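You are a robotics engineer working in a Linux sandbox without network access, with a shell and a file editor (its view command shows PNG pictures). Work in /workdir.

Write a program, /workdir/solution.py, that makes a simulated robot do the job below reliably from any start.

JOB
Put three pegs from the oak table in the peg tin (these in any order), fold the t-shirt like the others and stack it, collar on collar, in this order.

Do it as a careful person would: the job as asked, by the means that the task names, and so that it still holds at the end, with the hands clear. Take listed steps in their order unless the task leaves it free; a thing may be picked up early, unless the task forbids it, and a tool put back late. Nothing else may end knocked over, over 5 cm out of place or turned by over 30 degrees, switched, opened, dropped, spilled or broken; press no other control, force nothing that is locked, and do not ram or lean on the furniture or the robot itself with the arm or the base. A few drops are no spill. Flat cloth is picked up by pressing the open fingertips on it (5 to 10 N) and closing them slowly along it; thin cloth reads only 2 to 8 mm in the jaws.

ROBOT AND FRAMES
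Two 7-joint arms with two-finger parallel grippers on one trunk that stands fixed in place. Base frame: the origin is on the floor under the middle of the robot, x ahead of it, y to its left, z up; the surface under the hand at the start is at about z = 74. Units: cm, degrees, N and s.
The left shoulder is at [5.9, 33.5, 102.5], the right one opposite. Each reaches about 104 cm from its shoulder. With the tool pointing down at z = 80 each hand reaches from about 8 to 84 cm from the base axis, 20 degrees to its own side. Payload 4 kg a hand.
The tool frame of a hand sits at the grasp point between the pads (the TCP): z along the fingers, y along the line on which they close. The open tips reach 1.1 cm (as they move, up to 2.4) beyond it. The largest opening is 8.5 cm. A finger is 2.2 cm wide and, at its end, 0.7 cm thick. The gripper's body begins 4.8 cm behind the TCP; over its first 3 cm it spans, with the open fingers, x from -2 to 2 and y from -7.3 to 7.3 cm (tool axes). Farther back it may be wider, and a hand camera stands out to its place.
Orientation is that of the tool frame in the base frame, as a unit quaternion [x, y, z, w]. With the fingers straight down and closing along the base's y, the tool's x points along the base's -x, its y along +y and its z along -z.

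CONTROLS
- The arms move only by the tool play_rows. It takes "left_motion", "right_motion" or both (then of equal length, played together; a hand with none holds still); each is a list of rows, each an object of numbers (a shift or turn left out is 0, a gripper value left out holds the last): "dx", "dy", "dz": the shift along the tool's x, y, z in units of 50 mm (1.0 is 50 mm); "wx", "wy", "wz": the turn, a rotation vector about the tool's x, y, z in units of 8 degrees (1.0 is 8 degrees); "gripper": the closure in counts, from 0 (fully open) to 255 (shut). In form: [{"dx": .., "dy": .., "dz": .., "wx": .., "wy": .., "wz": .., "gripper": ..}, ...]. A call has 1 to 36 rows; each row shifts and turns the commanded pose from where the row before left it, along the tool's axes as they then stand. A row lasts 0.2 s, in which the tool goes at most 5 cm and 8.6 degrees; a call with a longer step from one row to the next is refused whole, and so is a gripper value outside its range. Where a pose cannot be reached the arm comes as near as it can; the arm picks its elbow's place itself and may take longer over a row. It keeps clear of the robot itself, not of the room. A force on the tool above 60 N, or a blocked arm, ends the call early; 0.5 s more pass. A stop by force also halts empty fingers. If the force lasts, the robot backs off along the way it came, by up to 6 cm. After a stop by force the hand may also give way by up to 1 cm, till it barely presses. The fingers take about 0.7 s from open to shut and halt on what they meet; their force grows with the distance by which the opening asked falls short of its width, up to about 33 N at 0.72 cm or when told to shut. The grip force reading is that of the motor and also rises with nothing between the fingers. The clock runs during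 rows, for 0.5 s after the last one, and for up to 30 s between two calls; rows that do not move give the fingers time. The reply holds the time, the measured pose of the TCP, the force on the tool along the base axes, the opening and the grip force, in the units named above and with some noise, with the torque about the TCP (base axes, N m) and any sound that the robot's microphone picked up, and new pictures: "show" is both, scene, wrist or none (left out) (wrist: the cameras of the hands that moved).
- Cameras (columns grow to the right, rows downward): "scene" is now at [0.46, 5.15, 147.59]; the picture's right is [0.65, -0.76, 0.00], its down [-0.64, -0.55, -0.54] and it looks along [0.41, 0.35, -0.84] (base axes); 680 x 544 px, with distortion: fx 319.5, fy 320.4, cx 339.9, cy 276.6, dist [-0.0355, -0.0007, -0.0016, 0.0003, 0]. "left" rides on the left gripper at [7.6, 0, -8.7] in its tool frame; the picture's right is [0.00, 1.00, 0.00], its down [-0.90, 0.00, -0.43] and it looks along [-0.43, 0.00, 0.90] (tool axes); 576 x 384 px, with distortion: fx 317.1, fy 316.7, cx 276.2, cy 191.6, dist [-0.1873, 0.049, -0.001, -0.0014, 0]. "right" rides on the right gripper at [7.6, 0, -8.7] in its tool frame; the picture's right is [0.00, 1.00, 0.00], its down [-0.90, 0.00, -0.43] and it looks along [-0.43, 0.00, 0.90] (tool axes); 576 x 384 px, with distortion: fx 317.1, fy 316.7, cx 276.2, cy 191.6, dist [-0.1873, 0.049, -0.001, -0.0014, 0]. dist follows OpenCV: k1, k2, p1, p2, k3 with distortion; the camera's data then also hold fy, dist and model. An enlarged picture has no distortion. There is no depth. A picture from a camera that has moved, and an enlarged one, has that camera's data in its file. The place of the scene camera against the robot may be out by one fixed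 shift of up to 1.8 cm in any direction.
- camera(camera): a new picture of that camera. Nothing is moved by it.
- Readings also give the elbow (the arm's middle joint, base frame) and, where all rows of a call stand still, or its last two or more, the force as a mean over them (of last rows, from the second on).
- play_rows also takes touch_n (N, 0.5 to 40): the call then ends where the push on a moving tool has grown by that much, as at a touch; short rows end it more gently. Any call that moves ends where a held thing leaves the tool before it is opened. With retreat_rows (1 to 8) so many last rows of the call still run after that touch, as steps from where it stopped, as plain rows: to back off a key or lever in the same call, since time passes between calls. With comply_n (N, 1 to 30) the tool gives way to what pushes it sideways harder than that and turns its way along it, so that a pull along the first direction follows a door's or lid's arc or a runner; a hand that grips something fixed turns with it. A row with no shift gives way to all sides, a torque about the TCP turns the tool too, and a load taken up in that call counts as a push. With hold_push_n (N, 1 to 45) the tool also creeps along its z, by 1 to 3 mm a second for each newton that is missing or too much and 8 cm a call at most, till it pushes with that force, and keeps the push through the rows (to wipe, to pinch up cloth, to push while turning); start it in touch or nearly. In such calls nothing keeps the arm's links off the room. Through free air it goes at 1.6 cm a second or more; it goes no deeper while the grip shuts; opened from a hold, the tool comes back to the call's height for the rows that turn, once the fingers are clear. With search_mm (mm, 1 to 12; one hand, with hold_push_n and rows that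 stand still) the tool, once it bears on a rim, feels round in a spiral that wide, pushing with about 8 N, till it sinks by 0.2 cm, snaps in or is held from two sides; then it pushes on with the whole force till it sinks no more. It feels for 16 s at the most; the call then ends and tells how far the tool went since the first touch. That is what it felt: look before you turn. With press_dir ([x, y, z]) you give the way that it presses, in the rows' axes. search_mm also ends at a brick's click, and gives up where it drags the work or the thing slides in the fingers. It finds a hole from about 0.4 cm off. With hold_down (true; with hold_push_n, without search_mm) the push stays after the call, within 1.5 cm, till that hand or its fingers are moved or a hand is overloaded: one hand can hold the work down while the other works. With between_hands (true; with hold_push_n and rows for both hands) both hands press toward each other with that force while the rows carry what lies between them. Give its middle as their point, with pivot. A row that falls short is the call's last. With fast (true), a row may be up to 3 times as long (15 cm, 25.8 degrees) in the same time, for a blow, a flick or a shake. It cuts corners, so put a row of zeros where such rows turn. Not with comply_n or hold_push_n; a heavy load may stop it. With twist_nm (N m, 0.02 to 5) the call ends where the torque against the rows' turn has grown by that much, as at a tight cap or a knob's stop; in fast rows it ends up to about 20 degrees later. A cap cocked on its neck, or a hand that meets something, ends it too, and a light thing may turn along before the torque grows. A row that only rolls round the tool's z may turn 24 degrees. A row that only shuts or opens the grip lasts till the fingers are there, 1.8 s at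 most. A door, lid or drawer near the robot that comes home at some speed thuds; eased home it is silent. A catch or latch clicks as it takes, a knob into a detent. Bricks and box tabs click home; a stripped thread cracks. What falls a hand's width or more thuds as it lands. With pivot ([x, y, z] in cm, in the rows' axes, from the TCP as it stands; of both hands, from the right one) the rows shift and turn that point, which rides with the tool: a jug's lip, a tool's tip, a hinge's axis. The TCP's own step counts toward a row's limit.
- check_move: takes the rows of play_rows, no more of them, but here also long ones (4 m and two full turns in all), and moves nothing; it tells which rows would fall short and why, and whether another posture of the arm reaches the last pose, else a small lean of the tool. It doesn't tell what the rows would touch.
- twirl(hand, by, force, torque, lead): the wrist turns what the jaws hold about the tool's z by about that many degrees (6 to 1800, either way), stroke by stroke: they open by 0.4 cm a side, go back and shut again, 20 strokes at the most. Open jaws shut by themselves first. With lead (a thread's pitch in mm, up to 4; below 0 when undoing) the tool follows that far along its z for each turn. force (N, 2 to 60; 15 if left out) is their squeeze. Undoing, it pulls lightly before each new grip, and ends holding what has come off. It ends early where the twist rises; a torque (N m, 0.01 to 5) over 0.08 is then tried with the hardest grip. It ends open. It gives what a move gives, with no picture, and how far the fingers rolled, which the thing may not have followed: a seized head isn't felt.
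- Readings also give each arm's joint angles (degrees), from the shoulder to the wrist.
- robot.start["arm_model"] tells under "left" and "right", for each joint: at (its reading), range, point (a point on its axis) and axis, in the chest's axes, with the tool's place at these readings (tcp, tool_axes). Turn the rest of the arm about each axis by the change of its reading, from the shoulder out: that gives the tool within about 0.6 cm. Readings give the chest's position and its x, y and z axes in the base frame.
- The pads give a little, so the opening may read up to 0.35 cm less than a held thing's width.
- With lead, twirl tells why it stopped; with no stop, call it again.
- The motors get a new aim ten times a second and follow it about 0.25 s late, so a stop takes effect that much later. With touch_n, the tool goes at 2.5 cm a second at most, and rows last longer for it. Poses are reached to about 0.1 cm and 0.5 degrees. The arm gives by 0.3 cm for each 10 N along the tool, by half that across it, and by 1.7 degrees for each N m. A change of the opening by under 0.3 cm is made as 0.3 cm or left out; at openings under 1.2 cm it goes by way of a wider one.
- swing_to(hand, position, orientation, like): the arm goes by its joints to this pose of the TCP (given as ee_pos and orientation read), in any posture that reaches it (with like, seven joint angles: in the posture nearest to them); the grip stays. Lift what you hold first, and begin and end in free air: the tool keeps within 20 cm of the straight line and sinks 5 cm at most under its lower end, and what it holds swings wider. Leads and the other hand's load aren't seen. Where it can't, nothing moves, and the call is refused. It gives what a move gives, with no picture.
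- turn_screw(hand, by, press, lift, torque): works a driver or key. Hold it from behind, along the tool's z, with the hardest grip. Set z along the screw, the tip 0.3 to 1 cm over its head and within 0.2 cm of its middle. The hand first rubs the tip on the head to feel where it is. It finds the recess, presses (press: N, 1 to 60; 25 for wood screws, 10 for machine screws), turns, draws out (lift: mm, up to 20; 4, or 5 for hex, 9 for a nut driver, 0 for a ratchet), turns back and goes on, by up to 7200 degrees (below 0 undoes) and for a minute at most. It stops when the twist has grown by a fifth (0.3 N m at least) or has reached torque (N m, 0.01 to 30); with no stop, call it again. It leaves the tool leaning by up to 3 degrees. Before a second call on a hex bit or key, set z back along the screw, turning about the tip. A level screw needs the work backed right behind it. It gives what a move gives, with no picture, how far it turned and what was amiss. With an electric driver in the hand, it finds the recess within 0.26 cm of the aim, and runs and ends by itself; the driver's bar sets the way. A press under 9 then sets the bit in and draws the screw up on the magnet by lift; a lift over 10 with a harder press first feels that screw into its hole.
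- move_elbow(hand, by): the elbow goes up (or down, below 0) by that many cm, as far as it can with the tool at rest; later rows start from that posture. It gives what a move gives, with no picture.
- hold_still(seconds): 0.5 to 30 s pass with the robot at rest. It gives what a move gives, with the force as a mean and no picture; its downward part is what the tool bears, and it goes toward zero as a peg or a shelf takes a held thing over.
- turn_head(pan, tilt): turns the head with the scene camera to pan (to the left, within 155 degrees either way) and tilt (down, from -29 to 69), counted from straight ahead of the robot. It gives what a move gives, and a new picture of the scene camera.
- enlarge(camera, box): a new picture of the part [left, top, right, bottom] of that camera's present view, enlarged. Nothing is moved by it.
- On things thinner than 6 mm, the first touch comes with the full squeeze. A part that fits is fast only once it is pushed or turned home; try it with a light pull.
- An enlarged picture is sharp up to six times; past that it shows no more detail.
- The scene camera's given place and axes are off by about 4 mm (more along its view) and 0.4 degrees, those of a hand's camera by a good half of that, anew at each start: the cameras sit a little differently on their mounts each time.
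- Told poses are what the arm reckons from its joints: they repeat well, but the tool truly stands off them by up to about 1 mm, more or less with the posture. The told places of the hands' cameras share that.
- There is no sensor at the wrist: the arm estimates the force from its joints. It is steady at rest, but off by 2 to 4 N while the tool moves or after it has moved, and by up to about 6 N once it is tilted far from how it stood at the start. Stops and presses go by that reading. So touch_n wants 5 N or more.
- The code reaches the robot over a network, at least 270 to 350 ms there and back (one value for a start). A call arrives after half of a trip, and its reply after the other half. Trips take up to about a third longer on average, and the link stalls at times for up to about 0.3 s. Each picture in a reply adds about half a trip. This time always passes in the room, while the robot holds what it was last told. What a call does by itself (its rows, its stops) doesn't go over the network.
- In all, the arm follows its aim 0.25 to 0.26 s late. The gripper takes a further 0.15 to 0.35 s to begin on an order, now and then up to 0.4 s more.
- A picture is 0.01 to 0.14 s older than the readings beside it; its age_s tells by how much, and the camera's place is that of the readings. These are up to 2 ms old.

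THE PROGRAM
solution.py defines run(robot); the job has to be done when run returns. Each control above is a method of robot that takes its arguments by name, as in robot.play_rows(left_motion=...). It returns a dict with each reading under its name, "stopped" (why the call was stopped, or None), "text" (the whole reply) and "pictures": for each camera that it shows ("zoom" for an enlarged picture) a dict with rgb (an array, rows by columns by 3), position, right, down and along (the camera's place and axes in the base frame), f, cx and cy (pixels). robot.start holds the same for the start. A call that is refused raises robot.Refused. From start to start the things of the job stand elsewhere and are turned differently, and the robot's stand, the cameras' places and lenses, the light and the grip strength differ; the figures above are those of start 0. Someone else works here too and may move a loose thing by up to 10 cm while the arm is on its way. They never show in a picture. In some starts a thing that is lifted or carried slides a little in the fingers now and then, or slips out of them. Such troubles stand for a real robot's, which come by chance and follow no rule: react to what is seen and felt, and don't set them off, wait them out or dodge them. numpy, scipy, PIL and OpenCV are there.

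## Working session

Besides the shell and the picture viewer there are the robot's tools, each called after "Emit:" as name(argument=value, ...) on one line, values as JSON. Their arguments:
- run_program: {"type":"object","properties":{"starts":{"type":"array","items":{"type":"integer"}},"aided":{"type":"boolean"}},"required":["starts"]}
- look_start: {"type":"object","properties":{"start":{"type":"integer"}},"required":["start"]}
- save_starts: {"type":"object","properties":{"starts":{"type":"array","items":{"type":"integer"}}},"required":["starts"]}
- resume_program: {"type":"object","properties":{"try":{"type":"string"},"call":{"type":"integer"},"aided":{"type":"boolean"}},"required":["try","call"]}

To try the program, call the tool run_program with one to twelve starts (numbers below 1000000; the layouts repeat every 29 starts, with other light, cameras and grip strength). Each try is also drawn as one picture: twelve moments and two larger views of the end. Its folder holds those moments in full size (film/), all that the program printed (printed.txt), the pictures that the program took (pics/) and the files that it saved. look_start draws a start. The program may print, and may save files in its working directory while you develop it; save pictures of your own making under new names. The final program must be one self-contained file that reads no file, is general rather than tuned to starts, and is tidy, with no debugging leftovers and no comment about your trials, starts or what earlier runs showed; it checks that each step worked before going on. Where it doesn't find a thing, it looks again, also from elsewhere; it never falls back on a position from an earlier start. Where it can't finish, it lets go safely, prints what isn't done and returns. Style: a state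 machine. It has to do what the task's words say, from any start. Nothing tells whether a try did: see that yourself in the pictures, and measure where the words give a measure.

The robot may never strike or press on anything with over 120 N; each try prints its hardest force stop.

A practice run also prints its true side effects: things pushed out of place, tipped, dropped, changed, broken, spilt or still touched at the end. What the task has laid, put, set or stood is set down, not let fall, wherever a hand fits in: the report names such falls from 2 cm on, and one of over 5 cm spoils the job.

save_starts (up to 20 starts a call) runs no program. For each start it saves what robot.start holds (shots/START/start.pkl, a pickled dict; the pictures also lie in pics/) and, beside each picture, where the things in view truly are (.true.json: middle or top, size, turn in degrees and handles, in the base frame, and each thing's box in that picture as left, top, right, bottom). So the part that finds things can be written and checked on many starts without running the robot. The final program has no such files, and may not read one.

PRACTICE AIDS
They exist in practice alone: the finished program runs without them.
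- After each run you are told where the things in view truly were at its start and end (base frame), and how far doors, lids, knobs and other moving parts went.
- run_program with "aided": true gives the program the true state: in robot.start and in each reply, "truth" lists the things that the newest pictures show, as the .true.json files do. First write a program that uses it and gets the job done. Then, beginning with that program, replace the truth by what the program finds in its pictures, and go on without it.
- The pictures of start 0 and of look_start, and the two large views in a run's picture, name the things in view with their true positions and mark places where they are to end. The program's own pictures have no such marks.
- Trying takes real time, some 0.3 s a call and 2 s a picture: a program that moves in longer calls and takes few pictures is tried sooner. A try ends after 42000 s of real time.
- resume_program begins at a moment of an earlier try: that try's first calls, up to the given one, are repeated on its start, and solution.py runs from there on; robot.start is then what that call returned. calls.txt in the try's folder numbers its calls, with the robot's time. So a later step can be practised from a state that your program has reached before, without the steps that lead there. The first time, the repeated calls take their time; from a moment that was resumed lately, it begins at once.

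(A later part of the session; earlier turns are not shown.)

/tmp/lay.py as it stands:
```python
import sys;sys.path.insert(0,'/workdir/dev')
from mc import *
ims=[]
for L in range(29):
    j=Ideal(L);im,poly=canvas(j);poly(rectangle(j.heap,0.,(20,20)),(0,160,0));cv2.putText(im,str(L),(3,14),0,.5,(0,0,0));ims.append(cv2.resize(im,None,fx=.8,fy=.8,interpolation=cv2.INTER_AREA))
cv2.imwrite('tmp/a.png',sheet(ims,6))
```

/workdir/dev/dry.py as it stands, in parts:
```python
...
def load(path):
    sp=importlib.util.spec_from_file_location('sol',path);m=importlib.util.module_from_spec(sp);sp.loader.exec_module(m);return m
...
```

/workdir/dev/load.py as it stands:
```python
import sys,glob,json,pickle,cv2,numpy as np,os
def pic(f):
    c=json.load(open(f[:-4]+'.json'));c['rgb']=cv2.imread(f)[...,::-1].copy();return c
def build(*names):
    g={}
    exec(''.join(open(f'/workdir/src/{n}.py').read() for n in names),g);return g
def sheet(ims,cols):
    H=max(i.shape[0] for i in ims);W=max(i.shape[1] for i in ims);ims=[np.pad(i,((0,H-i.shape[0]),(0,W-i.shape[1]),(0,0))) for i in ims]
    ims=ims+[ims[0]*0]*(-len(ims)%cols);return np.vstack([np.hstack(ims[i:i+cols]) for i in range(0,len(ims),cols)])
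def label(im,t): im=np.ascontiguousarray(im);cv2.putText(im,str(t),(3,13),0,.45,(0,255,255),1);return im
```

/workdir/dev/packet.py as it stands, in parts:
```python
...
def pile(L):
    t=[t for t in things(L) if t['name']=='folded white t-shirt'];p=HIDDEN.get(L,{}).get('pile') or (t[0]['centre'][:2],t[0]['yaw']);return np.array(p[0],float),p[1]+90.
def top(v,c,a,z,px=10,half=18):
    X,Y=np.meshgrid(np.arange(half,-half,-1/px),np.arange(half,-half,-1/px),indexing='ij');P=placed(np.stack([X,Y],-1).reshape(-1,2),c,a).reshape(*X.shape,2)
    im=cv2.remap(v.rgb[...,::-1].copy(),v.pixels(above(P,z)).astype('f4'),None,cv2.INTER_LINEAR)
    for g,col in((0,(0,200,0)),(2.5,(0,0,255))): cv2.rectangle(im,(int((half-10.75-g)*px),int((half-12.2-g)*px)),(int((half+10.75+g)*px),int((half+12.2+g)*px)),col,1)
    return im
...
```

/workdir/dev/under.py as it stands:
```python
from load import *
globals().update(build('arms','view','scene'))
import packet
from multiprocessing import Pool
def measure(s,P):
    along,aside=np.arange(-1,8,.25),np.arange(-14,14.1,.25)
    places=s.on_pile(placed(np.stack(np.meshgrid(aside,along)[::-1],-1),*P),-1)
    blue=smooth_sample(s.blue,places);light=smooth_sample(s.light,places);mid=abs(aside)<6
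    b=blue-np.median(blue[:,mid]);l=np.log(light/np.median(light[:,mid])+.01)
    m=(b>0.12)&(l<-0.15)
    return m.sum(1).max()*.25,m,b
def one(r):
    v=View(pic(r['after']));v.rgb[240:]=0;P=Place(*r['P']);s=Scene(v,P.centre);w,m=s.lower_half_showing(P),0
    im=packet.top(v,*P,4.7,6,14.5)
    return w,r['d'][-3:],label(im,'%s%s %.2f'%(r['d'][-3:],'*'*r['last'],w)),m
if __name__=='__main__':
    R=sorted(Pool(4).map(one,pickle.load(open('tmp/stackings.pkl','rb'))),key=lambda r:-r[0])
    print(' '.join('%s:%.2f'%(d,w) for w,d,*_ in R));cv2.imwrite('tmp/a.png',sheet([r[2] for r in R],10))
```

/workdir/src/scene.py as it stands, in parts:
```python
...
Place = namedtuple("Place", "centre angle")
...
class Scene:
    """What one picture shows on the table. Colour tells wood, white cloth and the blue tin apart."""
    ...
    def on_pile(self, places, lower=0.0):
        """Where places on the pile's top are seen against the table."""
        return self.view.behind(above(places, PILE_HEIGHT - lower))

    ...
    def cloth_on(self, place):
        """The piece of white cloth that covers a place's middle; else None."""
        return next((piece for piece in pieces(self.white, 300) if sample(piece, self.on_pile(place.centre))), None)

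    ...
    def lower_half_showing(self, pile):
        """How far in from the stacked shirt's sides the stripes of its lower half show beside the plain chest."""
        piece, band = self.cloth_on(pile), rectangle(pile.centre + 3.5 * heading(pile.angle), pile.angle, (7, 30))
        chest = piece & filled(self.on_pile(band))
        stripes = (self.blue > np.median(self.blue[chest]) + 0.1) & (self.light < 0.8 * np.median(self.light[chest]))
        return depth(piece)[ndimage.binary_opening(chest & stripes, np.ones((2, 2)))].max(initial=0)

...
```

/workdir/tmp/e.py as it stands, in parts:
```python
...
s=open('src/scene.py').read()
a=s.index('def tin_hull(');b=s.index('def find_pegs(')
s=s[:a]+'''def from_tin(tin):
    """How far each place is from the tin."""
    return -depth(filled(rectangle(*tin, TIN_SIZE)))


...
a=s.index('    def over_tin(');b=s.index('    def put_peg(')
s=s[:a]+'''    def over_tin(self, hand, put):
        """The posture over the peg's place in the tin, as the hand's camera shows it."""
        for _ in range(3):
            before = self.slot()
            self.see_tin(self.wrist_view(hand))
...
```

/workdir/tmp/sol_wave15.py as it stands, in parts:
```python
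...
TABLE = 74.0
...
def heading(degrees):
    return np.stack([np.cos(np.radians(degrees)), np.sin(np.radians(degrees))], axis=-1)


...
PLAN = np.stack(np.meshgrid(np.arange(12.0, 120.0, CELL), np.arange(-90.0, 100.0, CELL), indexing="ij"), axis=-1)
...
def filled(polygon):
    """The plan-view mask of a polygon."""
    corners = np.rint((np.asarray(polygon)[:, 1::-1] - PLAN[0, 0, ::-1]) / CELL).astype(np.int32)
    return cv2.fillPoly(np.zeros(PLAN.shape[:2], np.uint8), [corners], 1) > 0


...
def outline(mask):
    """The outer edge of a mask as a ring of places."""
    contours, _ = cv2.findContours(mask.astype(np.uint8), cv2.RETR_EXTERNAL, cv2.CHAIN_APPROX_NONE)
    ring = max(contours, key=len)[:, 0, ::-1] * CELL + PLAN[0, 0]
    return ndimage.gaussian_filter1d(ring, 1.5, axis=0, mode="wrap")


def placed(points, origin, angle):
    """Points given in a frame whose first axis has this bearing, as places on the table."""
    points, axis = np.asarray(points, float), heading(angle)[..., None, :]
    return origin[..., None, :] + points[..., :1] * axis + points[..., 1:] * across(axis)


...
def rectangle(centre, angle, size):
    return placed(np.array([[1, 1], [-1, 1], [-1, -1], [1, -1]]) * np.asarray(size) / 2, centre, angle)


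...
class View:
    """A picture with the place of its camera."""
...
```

```bash
cd /workdir; cat src/arms.py; time python3 dev/under.py
```

```text
"""Put three pegs in the peg tin, then fold the t-shirt and stack it on the pile.

The heaped shirt is hung up and drawn out on the table till it lies flat, front up. Its sides are then folded under,
and the strip is hung by its middle and drawn over the pile, so that the collar comes to lie on top. The steps are the
states of `Job`, at the end of this file. Lengths are in cm, angles in degrees and forces in N, all in the base frame.
"""
import re
from collections import namedtuple
from contextlib import suppress
from functools import partial
from itertools import product

import cv2
import numpy as np
from scipy import ndimage, optimize
from scipy.spatial.transform import Rotation

HANDS = ("left", "right")
SIDE = {"left": 1, "right": -1}
SHOULDER = {hand: np.array([6.0, 33.0 * SIDE[hand], 102.5]) for hand in HANDS}
UPPER_ARM, FOREARM, HAND_LENGTH = 42.1, 31.4, 33.35
FINGER = 2.4  # from the TCP to the ends of the shut fingers
TABLE = 74.0
UP = np.array([0.0, 0.0, 1.0])


class Trouble(Exception):
    """A step did not go as it should."""


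class OutOfSight(Trouble):
    """A thing is not in the head's picture."""


# ---------------------------------------------------------------- geometry

def dot(first, second):
    return np.einsum("...i,...i->...", first, second)


def length(vector):
    return np.sqrt(dot(vector, vector))


def unit(vector):
    return vector / (length(vector)[..., None] + 1e-9)


def heading(degrees):
    return np.stack([np.cos(np.radians(degrees)), np.sin(np.radians(degrees))], axis=-1)


def bearing(vector):
    return np.degrees(np.arctan2(vector[..., 1], vector[..., 0]))


def wrap(degrees, period=360.0):
    return (degrees + period / 2) % period - period / 2


def across(vector):
    """The vector turned a quarter turn to the left."""
    return np.stack([-vector[..., 1], vector[..., 0]], axis=-1)


def with_z(xy, z):
    return np.stack(np.broadcast_arrays(xy[..., 0], xy[..., 1], z), axis=-1)


def above(xy, height):
    """The point at a height over the table."""
    return with_z(xy, TABLE + height)


def grid(*ranges):
    """Every combination of the ranges' values, one flat array for each range."""
    return [values.ravel() for values in np.meshgrid(*ranges, indexing="ij")]


def straight(points):
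    """The ends of the straight line through a row of points, and the most by which a point misses it."""
    shares = np.linspace(0, 1, len(points))
    slope, start = np.polyfit(shares, points, 1)
    return start, start + slope, length(points - start - shares[:, None] * slope).max()


def over(value, easy, limit):
    """A cost that is zero as far as `easy`, one at `limit` and steep beyond it."""
    share = np.maximum((value - easy) / (limit - easy), 0)
    return np.minimum(share, 1) ** 3 + 30 * np.maximum(share - 1, 0)


# ---------------------------------------------------------------- postures

# The fingertips' place, the way the fingers point, and the bearing of the camera's side of the hand.
Posture = namedtuple("Posture", "tip pointing yaw cost opening", defaults=(0.0, None))


def aim(direction, lean):
    """Straight down, leant toward a bearing."""
    return with_z(heading(direction) * np.sin(np.radians(lean))[..., None], -np.cos(np.radians(lean)))


def camera_side(pointing, yaw):
    level = with_z(heading(yaw), 0.0)
    return unit(level - pointing * dot(level, pointing)[..., None])


def tool_axes(posture):
    side = camera_side(posture.pointing, posture.yaw)
    return Rotation.from_matrix(np.column_stack([side, np.cross(posture.pointing, side), posture.pointing]))


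def outward(hand, tip):
    return bearing(tip[..., :2] - SHOULDER[hand][:2])


def arm_joints(hand, tip, pointing):
    """The elbow, held upright, and the wrist."""
    wrist = tip - HAND_LENGTH * pointing
    span, along = length(wrist - SHOULDER[hand])[..., None], unit(wrist - SHOULDER[hand])
    out = np.minimum((span ** 2 + UPPER_ARM ** 2 - FOREARM ** 2) / (2 * span), UPPER_ARM)
    return SHOULDER[hand] + along * out + unit(UP - along * along[..., 2:]) * np.sqrt(UPPER_ARM ** 2 - out ** 2), wrist


def effort(hand, tip, pointing, yaw, other=None):
    """How near a posture comes to the arm's limits, to the table and to the other hand's fingertips."""
    elbow, wrist = arm_joints(hand, tip, pointing)
    reach, forearm = wrist - SHOULDER[hand], unit(wrist - elbow)
    span, swing = length(reach), bearing(reach)
    camera = tip + 7.6 * camera_side(pointing, yaw) - 11.1 * pointing
    out = unit(reach[..., :2])
    slopes = [np.degrees(np.arctan2(dot(link[..., :2], out), -link[..., 2])) for link in (forearm, pointing)]
    lean = np.degrees(np.arccos(-pointing[..., 2]))
    cost = (over(span, 60, 71.5) + over(span, 38, 31) + over(-SIDE[hand] * swing, 55, 82)
            + over(dot(forearm, pointing), 0.1, -0.3) + over(slopes[0] - slopes[1], 30, -25)
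            + over(abs(yaw - swing), 100, 160) + over(lean - 4 * (tip[..., 2] - TABLE), 22, 53)
            + over(camera[..., 2] - TABLE, 9, 6))
    if other is not None:
        apart = (other - tip)[..., :2]
        room = np.maximum(length(apart) / 2, length(apart) - 11)
        for point, radius, margin in ((camera, 3, 3), (tip - 12 * pointing, 4.5, 2), (wrist, 5, 7)):
            cost = cost + over(room - radius - dot((point - tip)[..., :2], unit(apart)), margin, 0.3)
    return cost


def cheapest(tip, pointings, yaws, costs):
    """The best of the postures that lie along the last axis of the costs."""
    pick = costs.argmin(axis=-1)[..., None]
    pointing = np.take_along_axis(np.broadcast_to(pointings, costs.shape + (3,)), pick[..., None], -2)[..., 0, :]
    yaw = np.take_along_axis(np.broadcast_to(yaws, costs.shape), pick, -1)[..., 0]
    return Posture(tip, pointing, yaw, costs.min(axis=-1))


def roll(pointing, yaw):
    """How much the fingers lean toward the camera's side, which twists pinched cloth in its own plane."""
    return dot(pointing[..., :2], heading(yaw))


def hold_posture(hand, tip, yaw, other=None, wish=None, keep_roll=None):
    """The easiest posture with a given yaw; if they can, the fingers point as `wish` does and keep a roll."""
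    swerves, leans = grid(np.arange(-180.0, 180, 30 if keep_roll is None else 10),
                          [0.0, 8, 16, 24, 32, 39, 46, 52, 59, 67, 75, 82, 88])
    useful = np.where(leans == 0, swerves == 0, (leans < 35) | (abs(swerves) < 70))
    yaw, out = np.asarray(yaw)[..., None], outward(hand, tip)[..., None]
    pointings = aim(out + swerves[useful], leans[useful])
    costs = effort(hand, tip[..., None, :], pointings, yaw, None if other is None else other[..., None, :])
    if wish is None:
        costs += 0.3 * length(pointings - aim(out, 18)) ** 2
    else:
        costs += length(pointings - wish[..., None, :]) ** 2
    if keep_roll is not None:
        costs += 5 * (roll(pointings, yaw) - keep_roll) ** 2
    return cheapest(tip, pointings, yaw, costs)


def pinch_posture(hand, tip, ridge, skew, other=None, steep=80, flips=(0.0, 180.0)):
    """The easiest posture with level fingertips that pinch up a ridge along a bearing.

    The ridge may be off by `skew`, or by twice that if need be. A lean of `steep` costs one. `flips` are the ends of
    the ridge that the camera may face.
    """
    skews, flips, leans = grid([-2, -1.4, -0.9, -0.45, 0, 0.45, 0.9, 1.4, 2], flips,
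                               [-22.0, -15, -7, 0, 9, 17, 24, 30, 36, 42, 48])
    out = outward(hand, tip)[..., None]
    yaws = out + wrap(np.asarray(ridge)[..., None] + flips + skews * skew - out)
    pointings = aim(yaws, leans)
    costs = effort(hand, tip[..., None, :], pointings, yaws, None if other is None else other[..., None, :])
    costs += 0.4 * skews ** 2 + (leans / steep) ** 2 + 0.1 * ((yaws - out) / 90) ** 2
    return cheapest(tip, pointings, yaws, costs)


def crowding(postures):
    """How near the arms come to each other."""
    if len(postures) < 2:
        return 0.0
    points = []
    for hand, posture in postures.items():
        elbow, wrist = arm_joints(hand, posture.tip, posture.pointing)
        links = ((SHOULDER[hand], elbow), (elbow, wrist), (wrist, posture.tip - 9 * posture.pointing))
        points.append(np.stack([a + (b - a) * share for a, b in links for share in (0, 0.25, 0.5, 0.75)], axis=-2))
    return over(length(points[0][..., None, :] - points[1][..., None, :, :]).min(axis=(-1, -2)), 22, 12.5)


def total(postures):
    return sum(posture.cost for posture in postures.values()) + crowding(postures)


# ---------------------------------------------------------------- arms

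class Arms:
    """Moves the hands through postures and keeps the newest readings."""

    def __init__(self, robot):
        self.robot = robot
        self.now = dict(robot.start)

    def call(self, control, **arguments):
        try:
            reply = getattr(self.robot, control)(**arguments)
        except self.robot.Refused as refusal:
            raise Trouble(f"{control} was refused: {refusal}") from refusal
        self.now.update(reply)
        return reply

    def axes(self, hand):
        return Rotation.from_quat(self.now[hand + "_orientation"])

    def tip(self, hand):
        return self.now[hand + "_ee_pos"] + self.axes(hand).apply(FINGER * UP)

    def posture(self, hand):
        _, closing, pointing = self.axes(hand).as_matrix().T
        out = outward(hand, self.tip(hand))
        return Posture(self.tip(hand), pointing, out + wrap(bearing(closing) + 90 - out))

    def opening(self, hand):
        return self.now[hand + "_opening"]

    def rows(self, stations, pace):
        """Rows that take the hands from station to station in step, and how many of them lead to each station."""
        poses = {hand: (self.tip(hand), self.axes(hand)) for hand in stations[0]}
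        rows, counts = {hand: [] for hand in poses}, []
        for station in stations:
            legs, count = {}, 1
            for hand, (tip, axes) in poses.items():
                shift, turn = station[hand].tip - tip, (axes.inv() * tool_axes(station[hand])).as_rotvec()
                far = length(shift) + FINGER * length(turn[:2])
                count = max(count, int(np.ceil(max(far / 4.9 / pace, np.degrees(length(turn)) / 8.4 / max(pace, 1)))))
                legs[hand] = shift, turn
            for hand, (shift, turn) in legs.items():
                step = Rotation.from_rotvec(turn / count)
                for _ in range(count):
                    tip, axes = poses[hand]
                    poses[hand] = tip + shift / count, axes * step
                    along = axes.inv().apply(shift / count) + FINGER * (UP - step.apply(UP))
                    row = dict(zip(("dx", "dy", "dz", "wx", "wy", "wz"), [*along / 5, *np.degrees(turn) / count / 8]))
                    if station[hand].opening is not None:
                        row["gripper"] = closure(station[hand].opening)
                    rows[hand].append({name: float(value) for name, value in row.items()})
            counts.append(count)
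        return rows, np.cumsum(counts)

    def move(self, stations, pace=1.0, **options):
        """Play the stations, each a posture for every moving hand. Tells whether a touch ended the move.

        Where a hand falls only a little short of a row, the move goes on from there.
        """
        if pace > 1:
            options["fast"] = True
        for _ in range(10):
            rows, ends = self.rows(stations, pace)
            reply = self.call("play_rows", **{hand + "_motion": rows[hand][:36] for hand in rows}, **options)
            if reply["stopped"] and "touch_n" in options and "left the tool" not in reply["stopped"]:
                return True
            short = re.search(r"row (\d+)[^\n]*short by ([\d.]+) cm", reply["text"])
            if reply["stopped"] or "out of reach" in reply["text"] and not (short and float(short[2]) < 3.5):
                break
            stations = [station for station, end in zip(stations, ends) if end > (int(short[1]) if short else 36)]
            if not stations:
                return False
        raise Trouble(reply["stopped"] or "a hand fell short")

    def grip(self, hands, opening):
        self.call("play_rows", **{hand + "_motion": [{"gripper": closure(opening)}] for hand in hands})

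    def arcs(self, goals, opening=None):
        """Stations that take the hands round their shoulders to the goals' places and yaws."""
        stations = [{} for _ in range(4)]
        for hand, goal in goals.items():
            start, end = (np.array([outward(hand, p.tip), length((p.tip - SHOULDER[hand])[:2]), p.tip[2], p.yaw])
                          for p in (self.posture(hand), goal))
            for index, station in enumerate(stations, 1):
                angle, radius, z, yaw = start + (end - start) * index / len(stations)
                tip = with_z(SHOULDER[hand][:2] + radius * heading(angle), z)
                others = [other.tip for name, other in goals.items() if name != hand and index == len(stations)]
                station[hand] = hold_posture(hand, tip, yaw, *others)._replace(opening=opening)
        return stations

    @staticmethod
    def parking(hand):
        tip = above(SHOULDER[hand][:2] + 46 * heading(72.0 * SIDE[hand]), 30)
        return hold_posture(hand, tip, outward(hand, tip))

    def parked(self, hand):
        return length(self.tip(hand) - self.parking(hand).tip) < 2

    def reset(self, hand):
        """Swing to the parking place with the elbow upright."""
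        goal = self.parking(hand)
        self.call("swing_to", hand=hand, position=(goal.tip - FINGER * goal.pointing).tolist(),
                  orientation=tool_axes(goal).as_quat().tolist(), like=[-72, 21, 0, 77, 0, 82, 0])

    def park(self):
        """Raise the hands and take them out to the sides, clear of the head's view."""
        away = {hand: self.posture(hand) for hand in HANDS if not self.parked(hand)}
        if away:
            tips = {hand: with_z(now.tip, max(now.tip[2], TABLE + 24)) for hand, now in away.items()}
            with suppress(Trouble):
                self.move([{hand: hold_posture(hand, tips[hand], now.yaw, partner(tips, hand))
                            for hand, now in away.items()}], 1.5)
                self.move(self.arcs({hand: self.parking(hand) for hand in away}), 1.5)
        for hand in sorted(HANDS, key=lambda name: -SIDE[name] * self.tip(name)[1]):
            if not self.parked(hand) or max(abs(self.now[hand + "_joint angles"][joint]) for joint in (2, 4)) > 30:
                self.reset(hand)


def closure(opening):
    return float(255 * (1 - opening / 8.5))


def partner(places, hand):
    """The other hand's place, if it has one."""
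    return next((place for name, place in places.items() if name != hand), None)
337:2.42 441:1.52 382:0.92 370:0.88 436:0.88 329:0.77 437:0.77 319:0.00 322:0.00 323:0.00 325:0.00 326:0.00 327:0.00 330:0.00 331:0.00 333:0.00 341:0.00 342:0.00 320:0.00 321:0.00 321:0.00 324:0.00 334:0.00 336:0.00 339:0.00 340:0.00 343:0.00 344:0.00 346:0.00 347:0.00 328:0.00 332:0.00 335:0.00 338:0.00 345:0.00 349:0.00 353:0.00 353:0.00 353:0.00 353:0.00 358:0.00 366:0.00 366:0.00 370:0.00 377:0.00 378:0.00 378:0.00 379:0.00 379:0.00 383:0.00 387:0.00 392:0.00 395:0.00 399:0.00 400:0.00 400:0.00 405:0.00 411:0.00 435:0.00 435:0.00 437:0.00 438:0.00 438:0.00 439:0.00 441:0.00 441:0.00 442:0.00 443:0.00 444:0.00 445:0.00 446:0.00
real	0m5.024s
user	0m7.240s
sys	0m1.006s
```

```bash
cd /workdir; cat src/shirt.py src/view.py; ls dev; cat dev/stackings.py; cat dev/final2.py; cat dev/ridge2.py; cat dev/zooms.py
```

```text
# ---------------------------------------------------------------- the shirt

# The shirt's pattern is the flat shirt, measured from the hem's middle: toward the collar, and to the left.
SHIRT_LENGTH, HALF_WIDTH = 48.5, 17.3
HALF_OUTLINE = np.array([[0, 17.3], [29.3, 17.3], [28.5, 21.3], [37.5, 26.5], [43.3, 15.5], [47.1, 7],
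                         [48.5, 5.4], [47.3, 3], [46.9, 0]])
HALF_SLEEVE_SWING = np.array([[0, 17.3], [19, 17.3], [24, 27], [42, 28], [48.5, 8]])
HALF_STRIPES = np.array([[5.3, 12.6], [32, 12.6]])
NECK = np.array([[46.0, 0.0]])
FOLD_WIDTH = 19.7  # between the side folds; hung by its middle, the strip widens to the pile's size at its ends
FIRST_CREASE, SECOND_CREASE = 0.55, 0.25  # how far beyond the pinches the creases of the side folds form
CREEP = 0.6  # how far the first crease rolls outward while the second side is folded
FOLD_LINE = FOLD_WIDTH / 2 - FIRST_CREASE - CREEP  # from the middle line to the pinches
PATTERN_AT = np.array([40.0, 0.0])  # where the pattern lies in the plan-view fields of it
FLAT, SLEEVE_SWING, STRIPES = (depth(filled(both_sides(half) + PATTERN_AT))
                               for half in (HALF_OUTLINE, HALF_SLEEVE_SWING, HALF_STRIPES))


def shoulder_line(asides):
    """The pattern's upper edge at these distances from its middle line."""
    return np.stack([np.interp(abs(asides), HALF_OUTLINE[:2:-1, 1], HALF_OUTLINE[:2:-1, 0]), asides], axis=-1)


class Shirt:
    """The loose shirt, taken at the height at which its edge lies; `free` are the places that a hand can pinch."""

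    def __init__(self, scene, mask, height, free):
        seen_at = scene.view.behind(above(PLAN, height))
        self.mask, self.free = sample(mask, seen_at), free
        self.shade, self.blue = np.log(sample(scene.light, seen_at) + 0.05), sample(scene.blue, seen_at)
        self.field, self.ring, self.centre = depth(self.mask), outline(self.mask), PLAN[self.mask].mean(axis=0)
        self.place, self.face_up = self.match()

    def stripes(self):
        """Places, 3 cm apart, with stripes, and the bearings across them. A stripe is both darker and bluer."""
        bluer, darker = (slopes(field, 1) @ [1, 1j] * (self.field > 1.2) for field in (self.blue, -self.shade))
        strength, grain = (ndimage.gaussian_filter(bluer * other, 5)[::12, ::12] for other in (darker.conj(), darker))
        striped = (np.minimum(strength.real, abs(grain)) > 1e-3) & (self.field[::12, ::12] > 1.5)
        return PLAN[::12, ::12][striped], np.degrees(np.angle(grain[striped])) / 2

    def match(self):
        """The pattern's place that best explains edge and stripes (None for a heap), and whether the front is up."""
        run = np.cumsum(length(self.ring - np.roll(self.ring, 1, axis=0)))
        edge = self.ring[np.searchsorted(run, np.arange(0, run[-1], 2))]
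        inward, flat_inward = sample(bearing(slopes(self.field, 4)), edge), bearing(slopes(FLAT, 4))
        marks, ways = self.stripes()
        centres, found = np.stack(grid(np.arange(12.0, 38), np.arange(-13.0, 14)), axis=-1), []
        for angle in np.arange(0.0, 360, 3):
            on_edge, on_marks = (placed(points - self.centre, centres + PATTERN_AT, -angle) for points in (edge, marks))
            askew = wrap(sample(flat_inward, on_edge) + angle - inward)
            agrees = np.exp(-(sample(FLAT, on_edge) / 1.6) ** 2 - (askew / 25) ** 2)
            weights = np.where(abs(on_edge[..., 1]) > HALF_WIDTH + 2, 0.6, 1)
            outside = np.clip((-sample(SLEEVE_SWING, on_edge) - 1.5) / 3, 0, 1)
            front = 9 * np.clip(1 + sample(STRIPES, on_marks) / 2, 0, 1) @ np.exp(-(wrap(ways - angle, 180) / 20) ** 2)
            scores = 2 * (agrees * weights - outside).sum(axis=-1) + 0.06 * front
            best = scores.argmax()
            found.append((scores[best], Place(placed(-centres[[best]], self.centre, angle)[0], angle), front[best]))
        score, place, front = max(found, key=lambda result: result[0])
        return place if score > 47 else None, front > 60

    def at(self, points):
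        """Where places of the pattern lie on the table."""
        return placed(points, *self.place)

    def inside(self, point, margin):
        """The nearest place that can be pinched with this much cloth all round it."""
        field = np.where(self.free, self.field, np.minimum(self.field, 0.1))
        places = PLAN[field >= min(margin, field.max())]
        return places[length(places - point).argmin()]

    def extreme(self, direction):
        return self.ring[dot(self.ring, direction).argmax()]

    def ends(self):
        """The ends of a heap; first those that stick far out and lie smooth, as a sleeve or a corner does."""
        out = -sample(depth(opened(self.mask, min(4.5, self.field.max() - 0.5))), self.ring)
        ends = np.flatnonzero(out == ndimage.maximum_filter1d(out, 31, mode="wrap"))
        patches = [self.shade[(self.field > 0.8) & (length(PLAN - self.ring[end]) < 3.5)] for end in ends]
        roughness = [0.02 + (patch.std() if len(patch) > 8 else 1) for patch in patches]
        return self.ring[ends[np.argsort(-out[ends] / roughness)]]

    def crossing(self, point, direction):
        """Where a line through a place on the cloth leaves it, behind and ahead."""
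        ends = []
        for way in (-1, 1):
            steps = point + way * np.arange(0, 70, 0.1)[:, None] * direction
            ends.append(steps[np.argmax(smooth_sample(self.field, steps) < 0)])
        return np.array(ends)

    def fit_top(self, asides, expected):
        """The pattern's place as a stretch of its upper edge tells it; None unless that lies flat and as expected."""
        top = shoulder_line(asides) - [SHIRT_LENGTH, 0]
        guesses = placed([[SHIRT_LENGTH + up, aside] for up, aside in product((-2, 1), (-3, 0, 3))], *expected)
        fits = [fit(self.field, lambda x: placed(top, x[:2], x[2]), np.append(guess, expected.angle),
                    lambda x: [0.06 * (x[2] - expected.angle)]) for guess in guesses]
        numbers, miss = min(fits, key=lambda result: result[1])
        if miss > 0.65 or length(numbers[:2] - guesses.mean(axis=0)) > 5.5 or abs(numbers[2] - expected.angle) > 18:
            return None
        return Place(numbers[:2] - SHIRT_LENGTH * heading(numbers[2]), numbers[2])

    def collar(self, side):
        """The pattern's place as the collar and the shoulder of one side (1 is the left) tell it."""
        return self.fit_top(side * np.arange(-8, 13, 0.7), self.place)

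    def fold_line(self, side):
        """The shoulder's end and the hem's end of a side's fold; None unless the cloth lies flat along it."""
        collar, along = self.collar(side), heading(self.place.angle)
        over_hem = self.at([[12, side * aside] for aside in (FOLD_LINE, 6, 13)])
        hem = np.array([self.crossing(point, along)[0] for point in over_hem])
        if collar is None or np.ptp(dot(hem, along)) > 2.5:
            return None
        line = np.linspace(placed(shoulder_line(np.array([side * FOLD_LINE])), *collar)[0], hem[0], 9)
        flat = 43.9 < length(line[0] - line[-1]) < 49.5 and sample(self.field, line[2:-1]).min() > 3
        return (line[0], line[-1]) if flat else None


# ---------------------------------------------------------------- pictures

CELL = 0.25  # the side of one cell of the plan view
PLAN = np.stack(np.meshgrid(np.arange(12.0, 120.0, CELL), np.arange(-90.0, 100.0, CELL), indexing="ij"), axis=-1)


def sample(field, xy):
    """The values of a plan-view field at places on the table."""
    index = np.rint((np.asarray(xy)[..., :2] - PLAN[0, 0]) / CELL).astype(int)
    return field[np.clip(index[..., 0], 0, len(PLAN) - 1), np.clip(index[..., 1], 0, PLAN.shape[1] - 1)]


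def smooth_sample(field, xy):
    return ndimage.map_coordinates(field, np.moveaxis((xy - PLAN[0, 0]) / CELL, -1, 0), order=1, mode="nearest")


def filled(polygon):
    """The plan-view mask of a polygon."""
    corners = np.rint((np.asarray(polygon)[:, 1::-1] - PLAN[0, 0, ::-1]) / CELL).astype(np.int32)
    return cv2.fillPoly(np.zeros(PLAN.shape[:2], np.uint8), [corners], 1) > 0


def convex(places):
    """The plan-view mask of the places' convex hull."""
    return filled(cv2.convexHull(places.astype(np.float32))[:, 0])


def depth(mask):
    """How far inside the mask each cell lies; negative outside."""
    inside, outside = (cv2.distanceTransform(part.astype(np.uint8), cv2.DIST_L2, 5) for part in (mask, ~mask))
    return np.where(mask, inside - 0.5, 0.5 - outside) * CELL


def slopes(field, blur):
    return np.stack(np.gradient(ndimage.gaussian_filter(field, blur)), axis=-1)


def opened(mask, radius):
    return depth(depth(mask) > radius) > -radius


def closed(mask, radius):
    return ~opened(~mask, radius)


def pieces(mask, least_area):
    """The connected parts of a mask, the largest first."""
    labels, _ = ndimage.label(mask)
    areas = np.bincount(labels.ravel())[1:] * CELL ** 2
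    return [labels == index + 1 for index in np.argsort(-areas) if areas[index] >= least_area]


def outline(mask):
    """The outer edge of a mask as a ring of places."""
    contours, _ = cv2.findContours(mask.astype(np.uint8), cv2.RETR_EXTERNAL, cv2.CHAIN_APPROX_NONE)
    ring = max(contours, key=len)[:, 0, ::-1] * CELL + PLAN[0, 0]
    return ndimage.gaussian_filter1d(ring, 1.5, axis=0, mode="wrap")


def placed(points, origin, angle):
    """Points given in a frame whose first axis has this bearing, as places on the table."""
    points, axis = np.asarray(points, float), heading(angle)[..., None, :]
    return origin[..., None, :] + points[..., :1] * axis + points[..., 1:] * across(axis)


def both_sides(points):
    return np.concatenate([points, np.asarray(points)[::-1] * [1, -1]])


def rectangle(centre, angle, size):
    return placed(np.array([[1, 1], [-1, 1], [-1, -1], [1, -1]]) * np.asarray(size) / 2, centre, angle)


def fit(field, shape, guess, prior=lambda _: ()):
    """The numbers that put the points of shape(numbers) where the field is zero, and the points' mean miss."""
    def misses(change):
        return np.append(smooth_sample(field, shape(guess + change)), prior(guess + change))

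    change = optimize.least_squares(lambda x: misses(x - 100), np.full(len(guess), 100.0), loss="cauchy", f_scale=0.6,
                                    diff_step=1e-3, max_nfev=40).x - 100
    return guess + change, np.minimum(abs(smooth_sample(field, shape(guess + change))), 4).mean()


class View:
    """A picture with the place of its camera."""

    def __init__(self, picture, correction=0.0):
        self.rgb = np.array(picture["rgb"])
        self.position = np.asarray(picture["position"], float) + correction
        self.axes = np.array([picture["right"], picture["down"], picture["along"]], float)
        self.focal = np.array([picture["f"], picture.get("fy") or picture["f"]])
        self.centre = np.array([picture["cx"], picture["cy"]])
        self.lens = np.zeros(5) if picture.get("dist") is None else picture["dist"]

    def pixels(self, points):
        local = (np.asarray(points, float) - self.position) @ self.axes.T
        x, y = np.moveaxis(local[..., :2] / np.maximum(local[..., 2:], 1e-3), -1, 0)
        k1, k2, p1, p2, _ = self.lens
        square = np.minimum(x * x + y * y, 2.5)
        gain = 1 + k1 * square + k2 * square ** 2
        bent = np.stack([x * gain + 2 * p1 * x * y + p2 * (square + 2 * x * x),
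                         y * gain + 2 * p2 * x * y + p1 * (square + 2 * y * y)], axis=-1)
        return self.centre + self.focal * bent

    def ray(self, pixel):
        """The way to what a pixel of an enlarged picture shows."""
        return unit(np.append((pixel - self.centre) / self.focal, 1) @ self.axes)

    def behind(self, points):
        """The places on the table that these points hide."""
        rays = points - self.position
        return (self.position + rays * (self.position[2] - TABLE) / -rays[..., 2:])[..., :2]

    def plan(self, height):
        """The picture as seen from straight above at a height over the table; black where nothing is seen."""
        pixels = np.clip(self.pixels(above(PLAN, height)), -9, 9000).astype(np.float32)
        return cv2.remap(self.rgb, pixels, None, cv2.INTER_LINEAR).astype(np.float32)
arms_old.py
balls.npy
balls.py
balls2.py
balls_all.npy
best.py
cache_looks.py
cal.py
cam.py
cloth.py
creases.py
data.py
drops.py
dry.py
edges.py
ends.py
exp2.py
fake.py
films.py
final.py
final2.py
firsts.py
firsts2.py
flare.py
folds.py
from_strip.py
grid.py
hangs.py
jit.py
kin.py
lab4.py
lay.py
lg.sh
lib0.py
load.py
masks.py
mc.py
mk.sh
mkres.py
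mont.py
offline.py
only_survey.py
packet.py
packet2.py
pegscores.py
pilecheck.py
pilemarks.py
pinches.py
rec1.py
rec2.py
rec3.py
rec4.py
replan.py
replay.py
ridge.py
ridge2.py
rig.py
seq.py
seq2.py
short.py
show.py
sides.py
slides.py
stackings.py
state36.py
strips.py
strips2.py
sub.py
t_below.py
t_cal.py
t_cal2.py
t_col.py
t_face.py
t_peg.py
t_pile.py
t_pose.py
t_scene.py
t_shirt.py
t_table.py
t_table2.py
t_tin.py
t_tip.py
t_tip2.py
t_top.py
t_trap.py
targets.py
tins.py
tins2.py
tops.py
trace.py
trace0.py
under.py
zooms.py
"""stackings.py RUNS: every stacking of these runs (also those undone), in the frame of the pile as it stood -> tmp/stackings.pkl"""
from load import *
globals().update(build('arms','view','scene'))
import packet,ridge
from multiprocessing import Pool
n=lambda f:int(os.path.basename(f)[:3])
def cut(f,c):
    v=View(pic(f));v.rgb[240:]=0;return Scene(v,c)
def one(d):
    out=[];F=sorted(glob.glob(d+'/pics/*.png'));c,a=packet.pile(int(d.split('start')[1])%29)
    H=[f for f in F if f.endswith(('left.png','right.png')) and n(f)>0 and length(View(pic(f)).position[:2]-c)<18 and View(pic(f)).position[2]>114]
    Z=[f for f in F if f.endswith('zoom.png')]
    for f,g in zip(H,H[1:]):
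        if any(n(f)<n(z)<n(g) for z in Z): continue
        s=cut(f,c);P=next(filter(None,(s.pile_below(Place(c,a+t)) for t in (0,15,-15))),None)
        if P is None: continue
        s2=cut(g,c);piece=s2.cloth_on(P)
        if piece is None: continue
        eye=s2.view.position;piece=opened(piece&(s2.blue>.7*np.median(s2.blue[piece])),.7)
        e=eye[:2]+(outline(piece)-eye[:2])*(1-(PILE_HEIGHT+1)/(eye[2]-TABLE));e=placed(e-P.centre,np.zeros(2),-P.angle)
        bands=[[e[abs(e[:,0]-x)<1.5,1].max(),e[abs(e[:,0]-x)<1.5,1].min()] for x in(8,0,-8)]
        z=[z for z in Z if n(z)<n(f)][-1];sc=Scene(View(pic(z)),c+[0,0]);v=sc.view
        tb=find_table(View(pic(sorted(glob.glob(d+'/pics/*scene.png'))[2])));sc=Scene(v,tb)
        w=pieces(sc.white&(depth(sc.covered(P,PILE_SIZE+2,PILE_HEIGHT))<-1),100)[0];xy=PLAN[w];m=xy.mean(0);u=np.linalg.svd(xy-m,full_matrices=False)[2][0]
        st=sc.blue[w]-.3*np.log(sc.light[w]+.05);u=u*np.sign(dot(m-np.median(xy[st>np.percentile(st,90)],axis=0),u))
        out.append(dict(d=d,before=f,after=g,zoom=z,P=tuple(P),o=s2.overhangs(P),bands=np.array(bands),frm=placed((m-P.centre)[None],np.zeros(2),-P.angle)[0],turn=wrap(P.angle-bearing(u)),last=g==H[-1],eye=np.append(placed((eye[:2]-P.centre)[None],np.zeros(2),-P.angle)[0],eye[2]-TABLE)))
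    return out
if __name__=='__main__':
    R=sum(Pool(4).map(one,sys.argv[1:]),[]);pickle.dump(R,open('tmp/stackings.pkl','wb'))
    for r in R:
        b=r['bands'];print(r['d'][-3:],'L%-2d'%(int(r['d'].split('start')[1])%29),'*' if r['last'] else ' ','eye',r["eye"].round(),'from',r['frm'].round(),'turn %4.0f'%r['turn'],'mid',b.mean(1).round(1),'width',(b[:,0]-b[:,1]).round(1),'over',r['o'].ravel().round(1))
    B=np.array([r['bands'] for r in R]);print('mid',B.mean(2).mean(0),B.mean(2).std(0),'width',(B[...,0]-B[...,1]).mean(0),(B[...,0]-B[...,1]).std(0))
    O=np.array([r['o'].ravel() for r in R]);print(O.mean(0),O.std(0))
"""final2.py RUNS: the pile before, and the finished packet, from the hand's camera in the frame of the pile as it stood."""
from load import *
globals().update(build('arms','view','scene'))
import packet
ims=[];PX=int(os.environ.get('PX',9))
for d in sys.argv[1:]:
    c,a=packet.pile(int(d.split('start')[1])%29)
    V=[View(pic(f)) for f in sorted(glob.glob(d+'/pics/*.png')) if f.endswith(('left.png','right.png')) and not os.path.basename(f).startswith('000')]
    V=[v for v in V if v.position[2]>114 and length(v.position[:2]-c)<18]
    for v in V: v.rgb[205:,:]=v.rgb[205:,:]*1
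    def scene(v):
        w=View(dict(rgb=v.rgb.copy(),position=v.position,right=v.axes[0],down=v.axes[1],along=v.axes[2],f=v.focal[0],fy=v.focal[1],cx=v.centre[0],cy=v.centre[1],dist=v.lens));w.rgb[240:]=0;return Scene(w,c)
    before=V[-2];s=scene(before)
    P=next(filter(None,(s.pile_below(Place(c,a+t)) for t in (0,15,-15))),None)
    if P is None: print(d,'no pile fit');P=Place(c,a)
    o=scene(V[-1]).overhangs(P)
    print(d[5:],'pile fit - reference',(P.centre-c).round(1),round(P.angle-a),'| past collar/left %.1f %.1f fold/right %.1f %.1f'%tuple(o.ravel()),'| size diff',o.sum(0).round(1))
    ims.append(label(packet.top(V[-1],*P,5.4,PX),d[-8:]))
cv2.imwrite('tmp/a.png',sheet(ims,int(os.environ.get('COLS',4))))
"""ridge2.py RUNS: the program's waviness on the sharp end pictures (where a run has one) beside that of the film."""
from load import *
globals().update(build('arms','view','scene'))
import packet,ridge
from multiprocessing import Pool
def draw(v,P,t):
    im=packet.top(v,*P,STACK_HEIGHT,8,15)
    for p,q in first_stripe(v,P): cv2.circle(im,(int((15-q)*8),int((15-p)*8)),0,(0,0,255))
    return label(im,t)
def one(d):
    try:
        F=sorted(glob.glob(d+'/pics/*.png'));P=ridge.pile_of(d)
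        n=lambda f:int(os.path.basename(f)[:3])
        last=max(n(f) for f in F if f.endswith(('left.png','right.png')) and length(View(pic(f)).position[:2]-P.centre)<18 and View(pic(f)).position[2]>114)
        Z=[f for f in F if f.endswith('zoom.png') and n(f)>last]
        fv=ridge.film_view(d);hf=waviness(fv,P)
        if os.environ.get('FILM'):
            p,q=first_stripe(fv,P).T;r=lambda k:np.ptp(p-np.polyval(np.polyfit(q,p,k),q));h2=hf*r(2)/r(1)
            return hf,d,h2,draw(fv,P,'%s %.1f bowed %.1f'%(d[-3:],hf,h2))
        if not Z: return None
        v=View(pic(Z[0]));h=waviness(v,P);return h,d,hf,draw(v,P,'%s %.1f (film %.1f)'%(d[-3:],h,hf))
    except Exception as e: print(d,repr(e))
if __name__=='__main__':
    R=sorted(filter(None,Pool(4).map(one,sys.argv[1:])),key=lambda r:-r[0])
    print(' '.join('%s:%.1f(%.1f)'%(d[-3:],h,s) for h,d,s,_ in R))
    cv2.imwrite('tmp/a.png',sheet([r[3] for r in R],7))
"""zooms.py RUN [first last]: the head's enlarged pictures of a run, in order."""
from load import *
d=sys.argv[1];a,b=(int(x) for x in sys.argv[2:4]) if len(sys.argv)>2 else (0,9999)
W=int(os.environ.get('W',480))
ims=[]
for f in sorted(glob.glob(d+'/pics/*'+os.environ.get('K','zoom')+'.png')):
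    if a<=int(os.path.basename(f)[:3])<=b:
        im=cv2.imread(f);ims.append(label(cv2.resize(im,(W,int(W*im.shape[0]/im.shape[1])),interpolation=cv2.INTER_AREA),os.path.basename(f)))
cv2.imwrite('tmp/a.png',sheet(ims,int(os.environ.get('COLS',4))))
```

View /workdir/tmp/a.png

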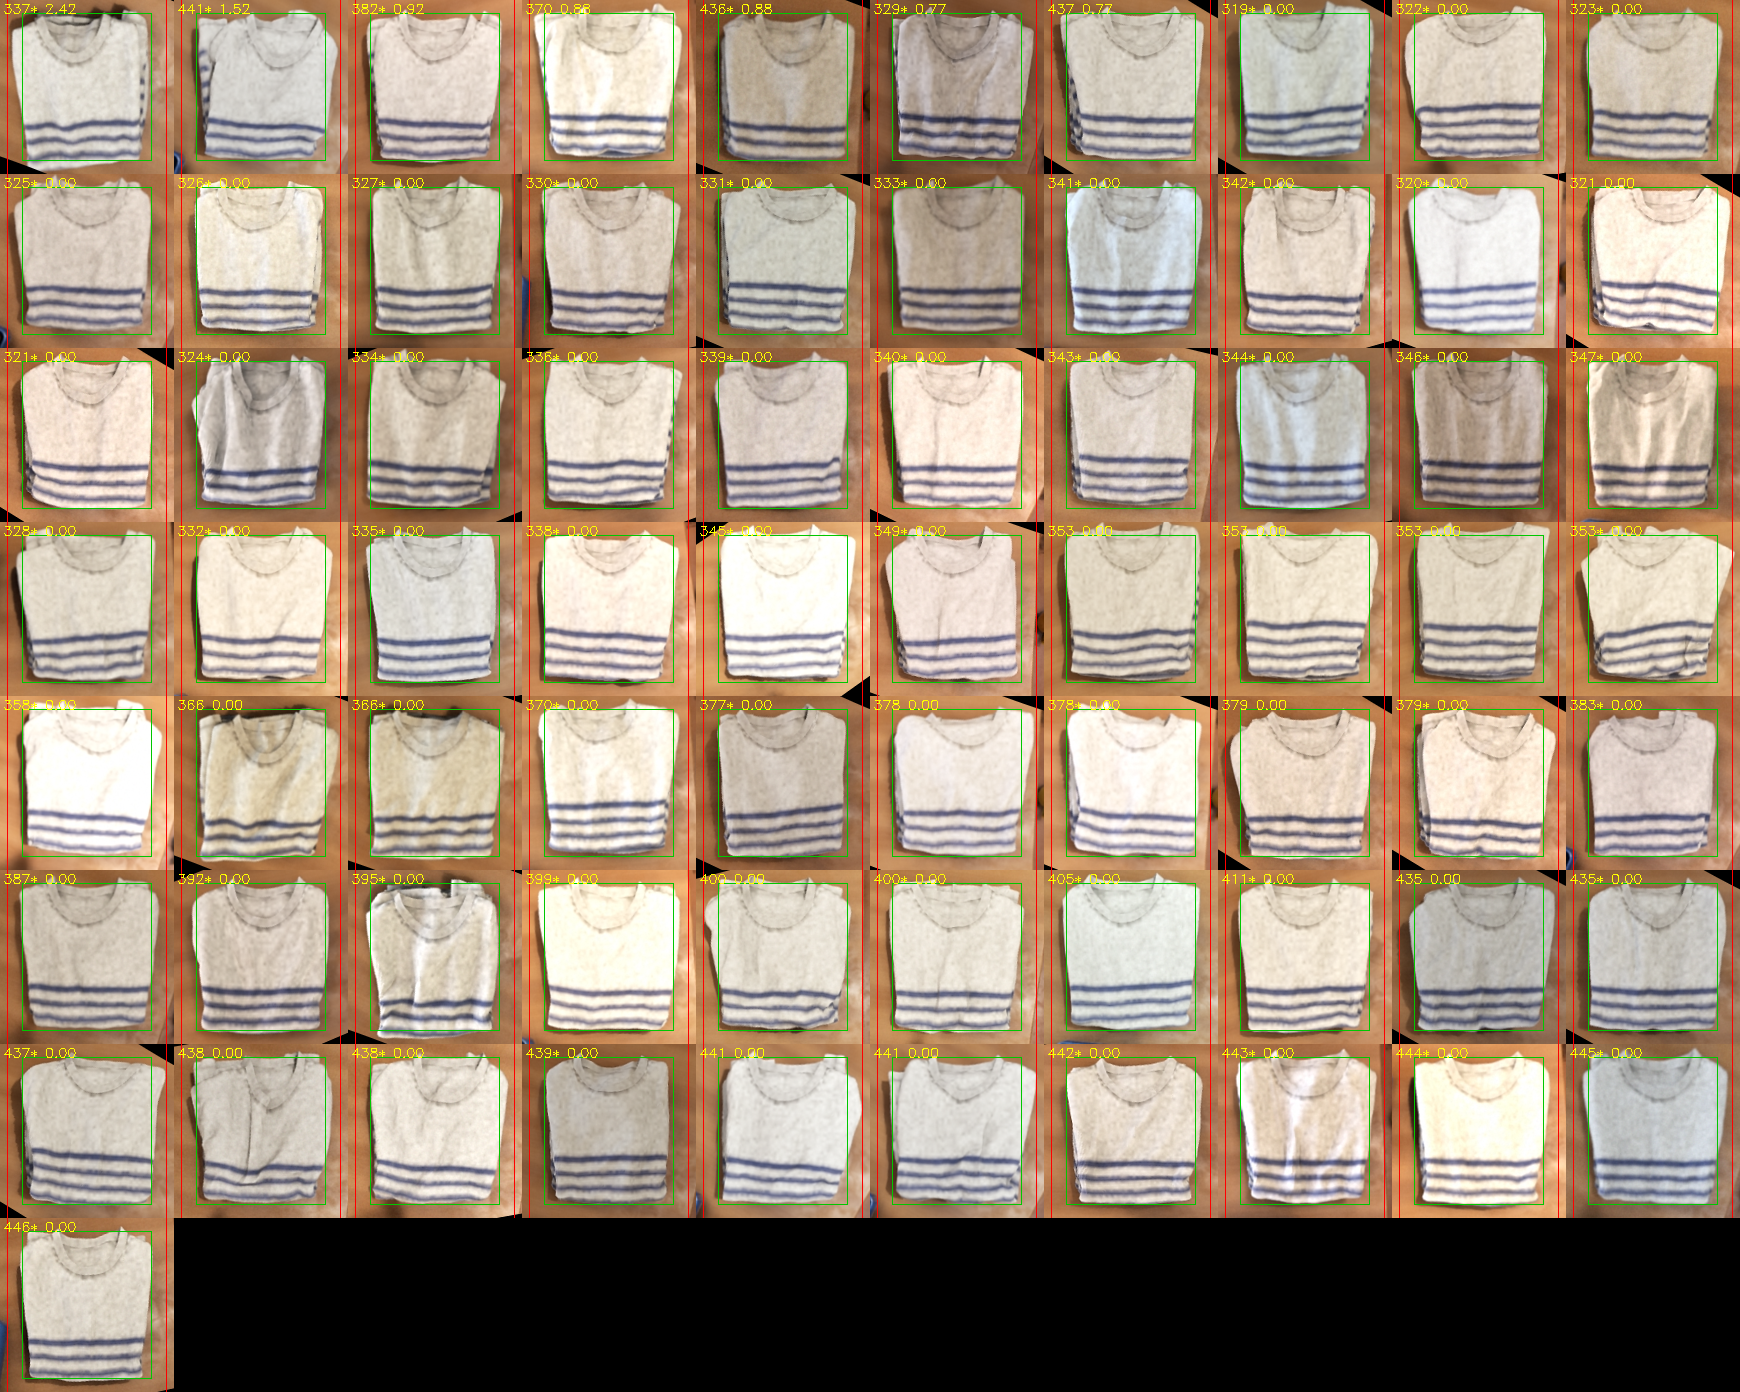

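```bash
cd /workdir; cat > dev/under2.py <<'EOF'
from load import *
globals().update(build('arms','view','scene'))
import packet
R=pickle.load(open('tmp/stackings.pkl','rb'));ims=[];PX=14
for r in R:
    v=View(pic(r['after']));v.rgb[240:]=0;pile=Place(*r['P']);s=Scene(v,pile.centre);w=s.lower_half_showing(pile)
    if w<0.7: continue
    piece, band = s.cloth_on(pile), rectangle(pile.centre + 3.5 * heading(pile.angle), pile.angle, (7, 30))
    chest = piece & filled(s.on_pile(band))
    stripes = (s.blue > np.median(s.blue[chest]) + 0.1) & (s.light < 0.8 * np.median(s.light[chest]))
    m=ndimage.binary_opening(chest & stripes, np.ones((2, 2)))
    eye=v.position;back=lambda xy:placed(eye[:2]+(xy-eye[:2])*(1-4.7/(eye[2]-TABLE))-pile.centre,np.zeros(2),-pile.angle)
    im=packet.top(v,*pile,4.7,PX,15)
    for p,q in back(PLAN[m]): cv2.circle(im,(int((15-q)*PX),int((15-p)*PX)),1,(0,0,255))
    for p,q in back(outline(piece)): cv2.circle(im,(int((15-q)*PX),int((15-p)*PX)),0,(255,0,0))
    ims.append(label(im,'%s %.2f'%(r['d'][-3:],w)))
cv2.imwrite('tmp/a.png',sheet(ims,4))
EOF
python3 dev/under2.py
```

```text
(no output)
```

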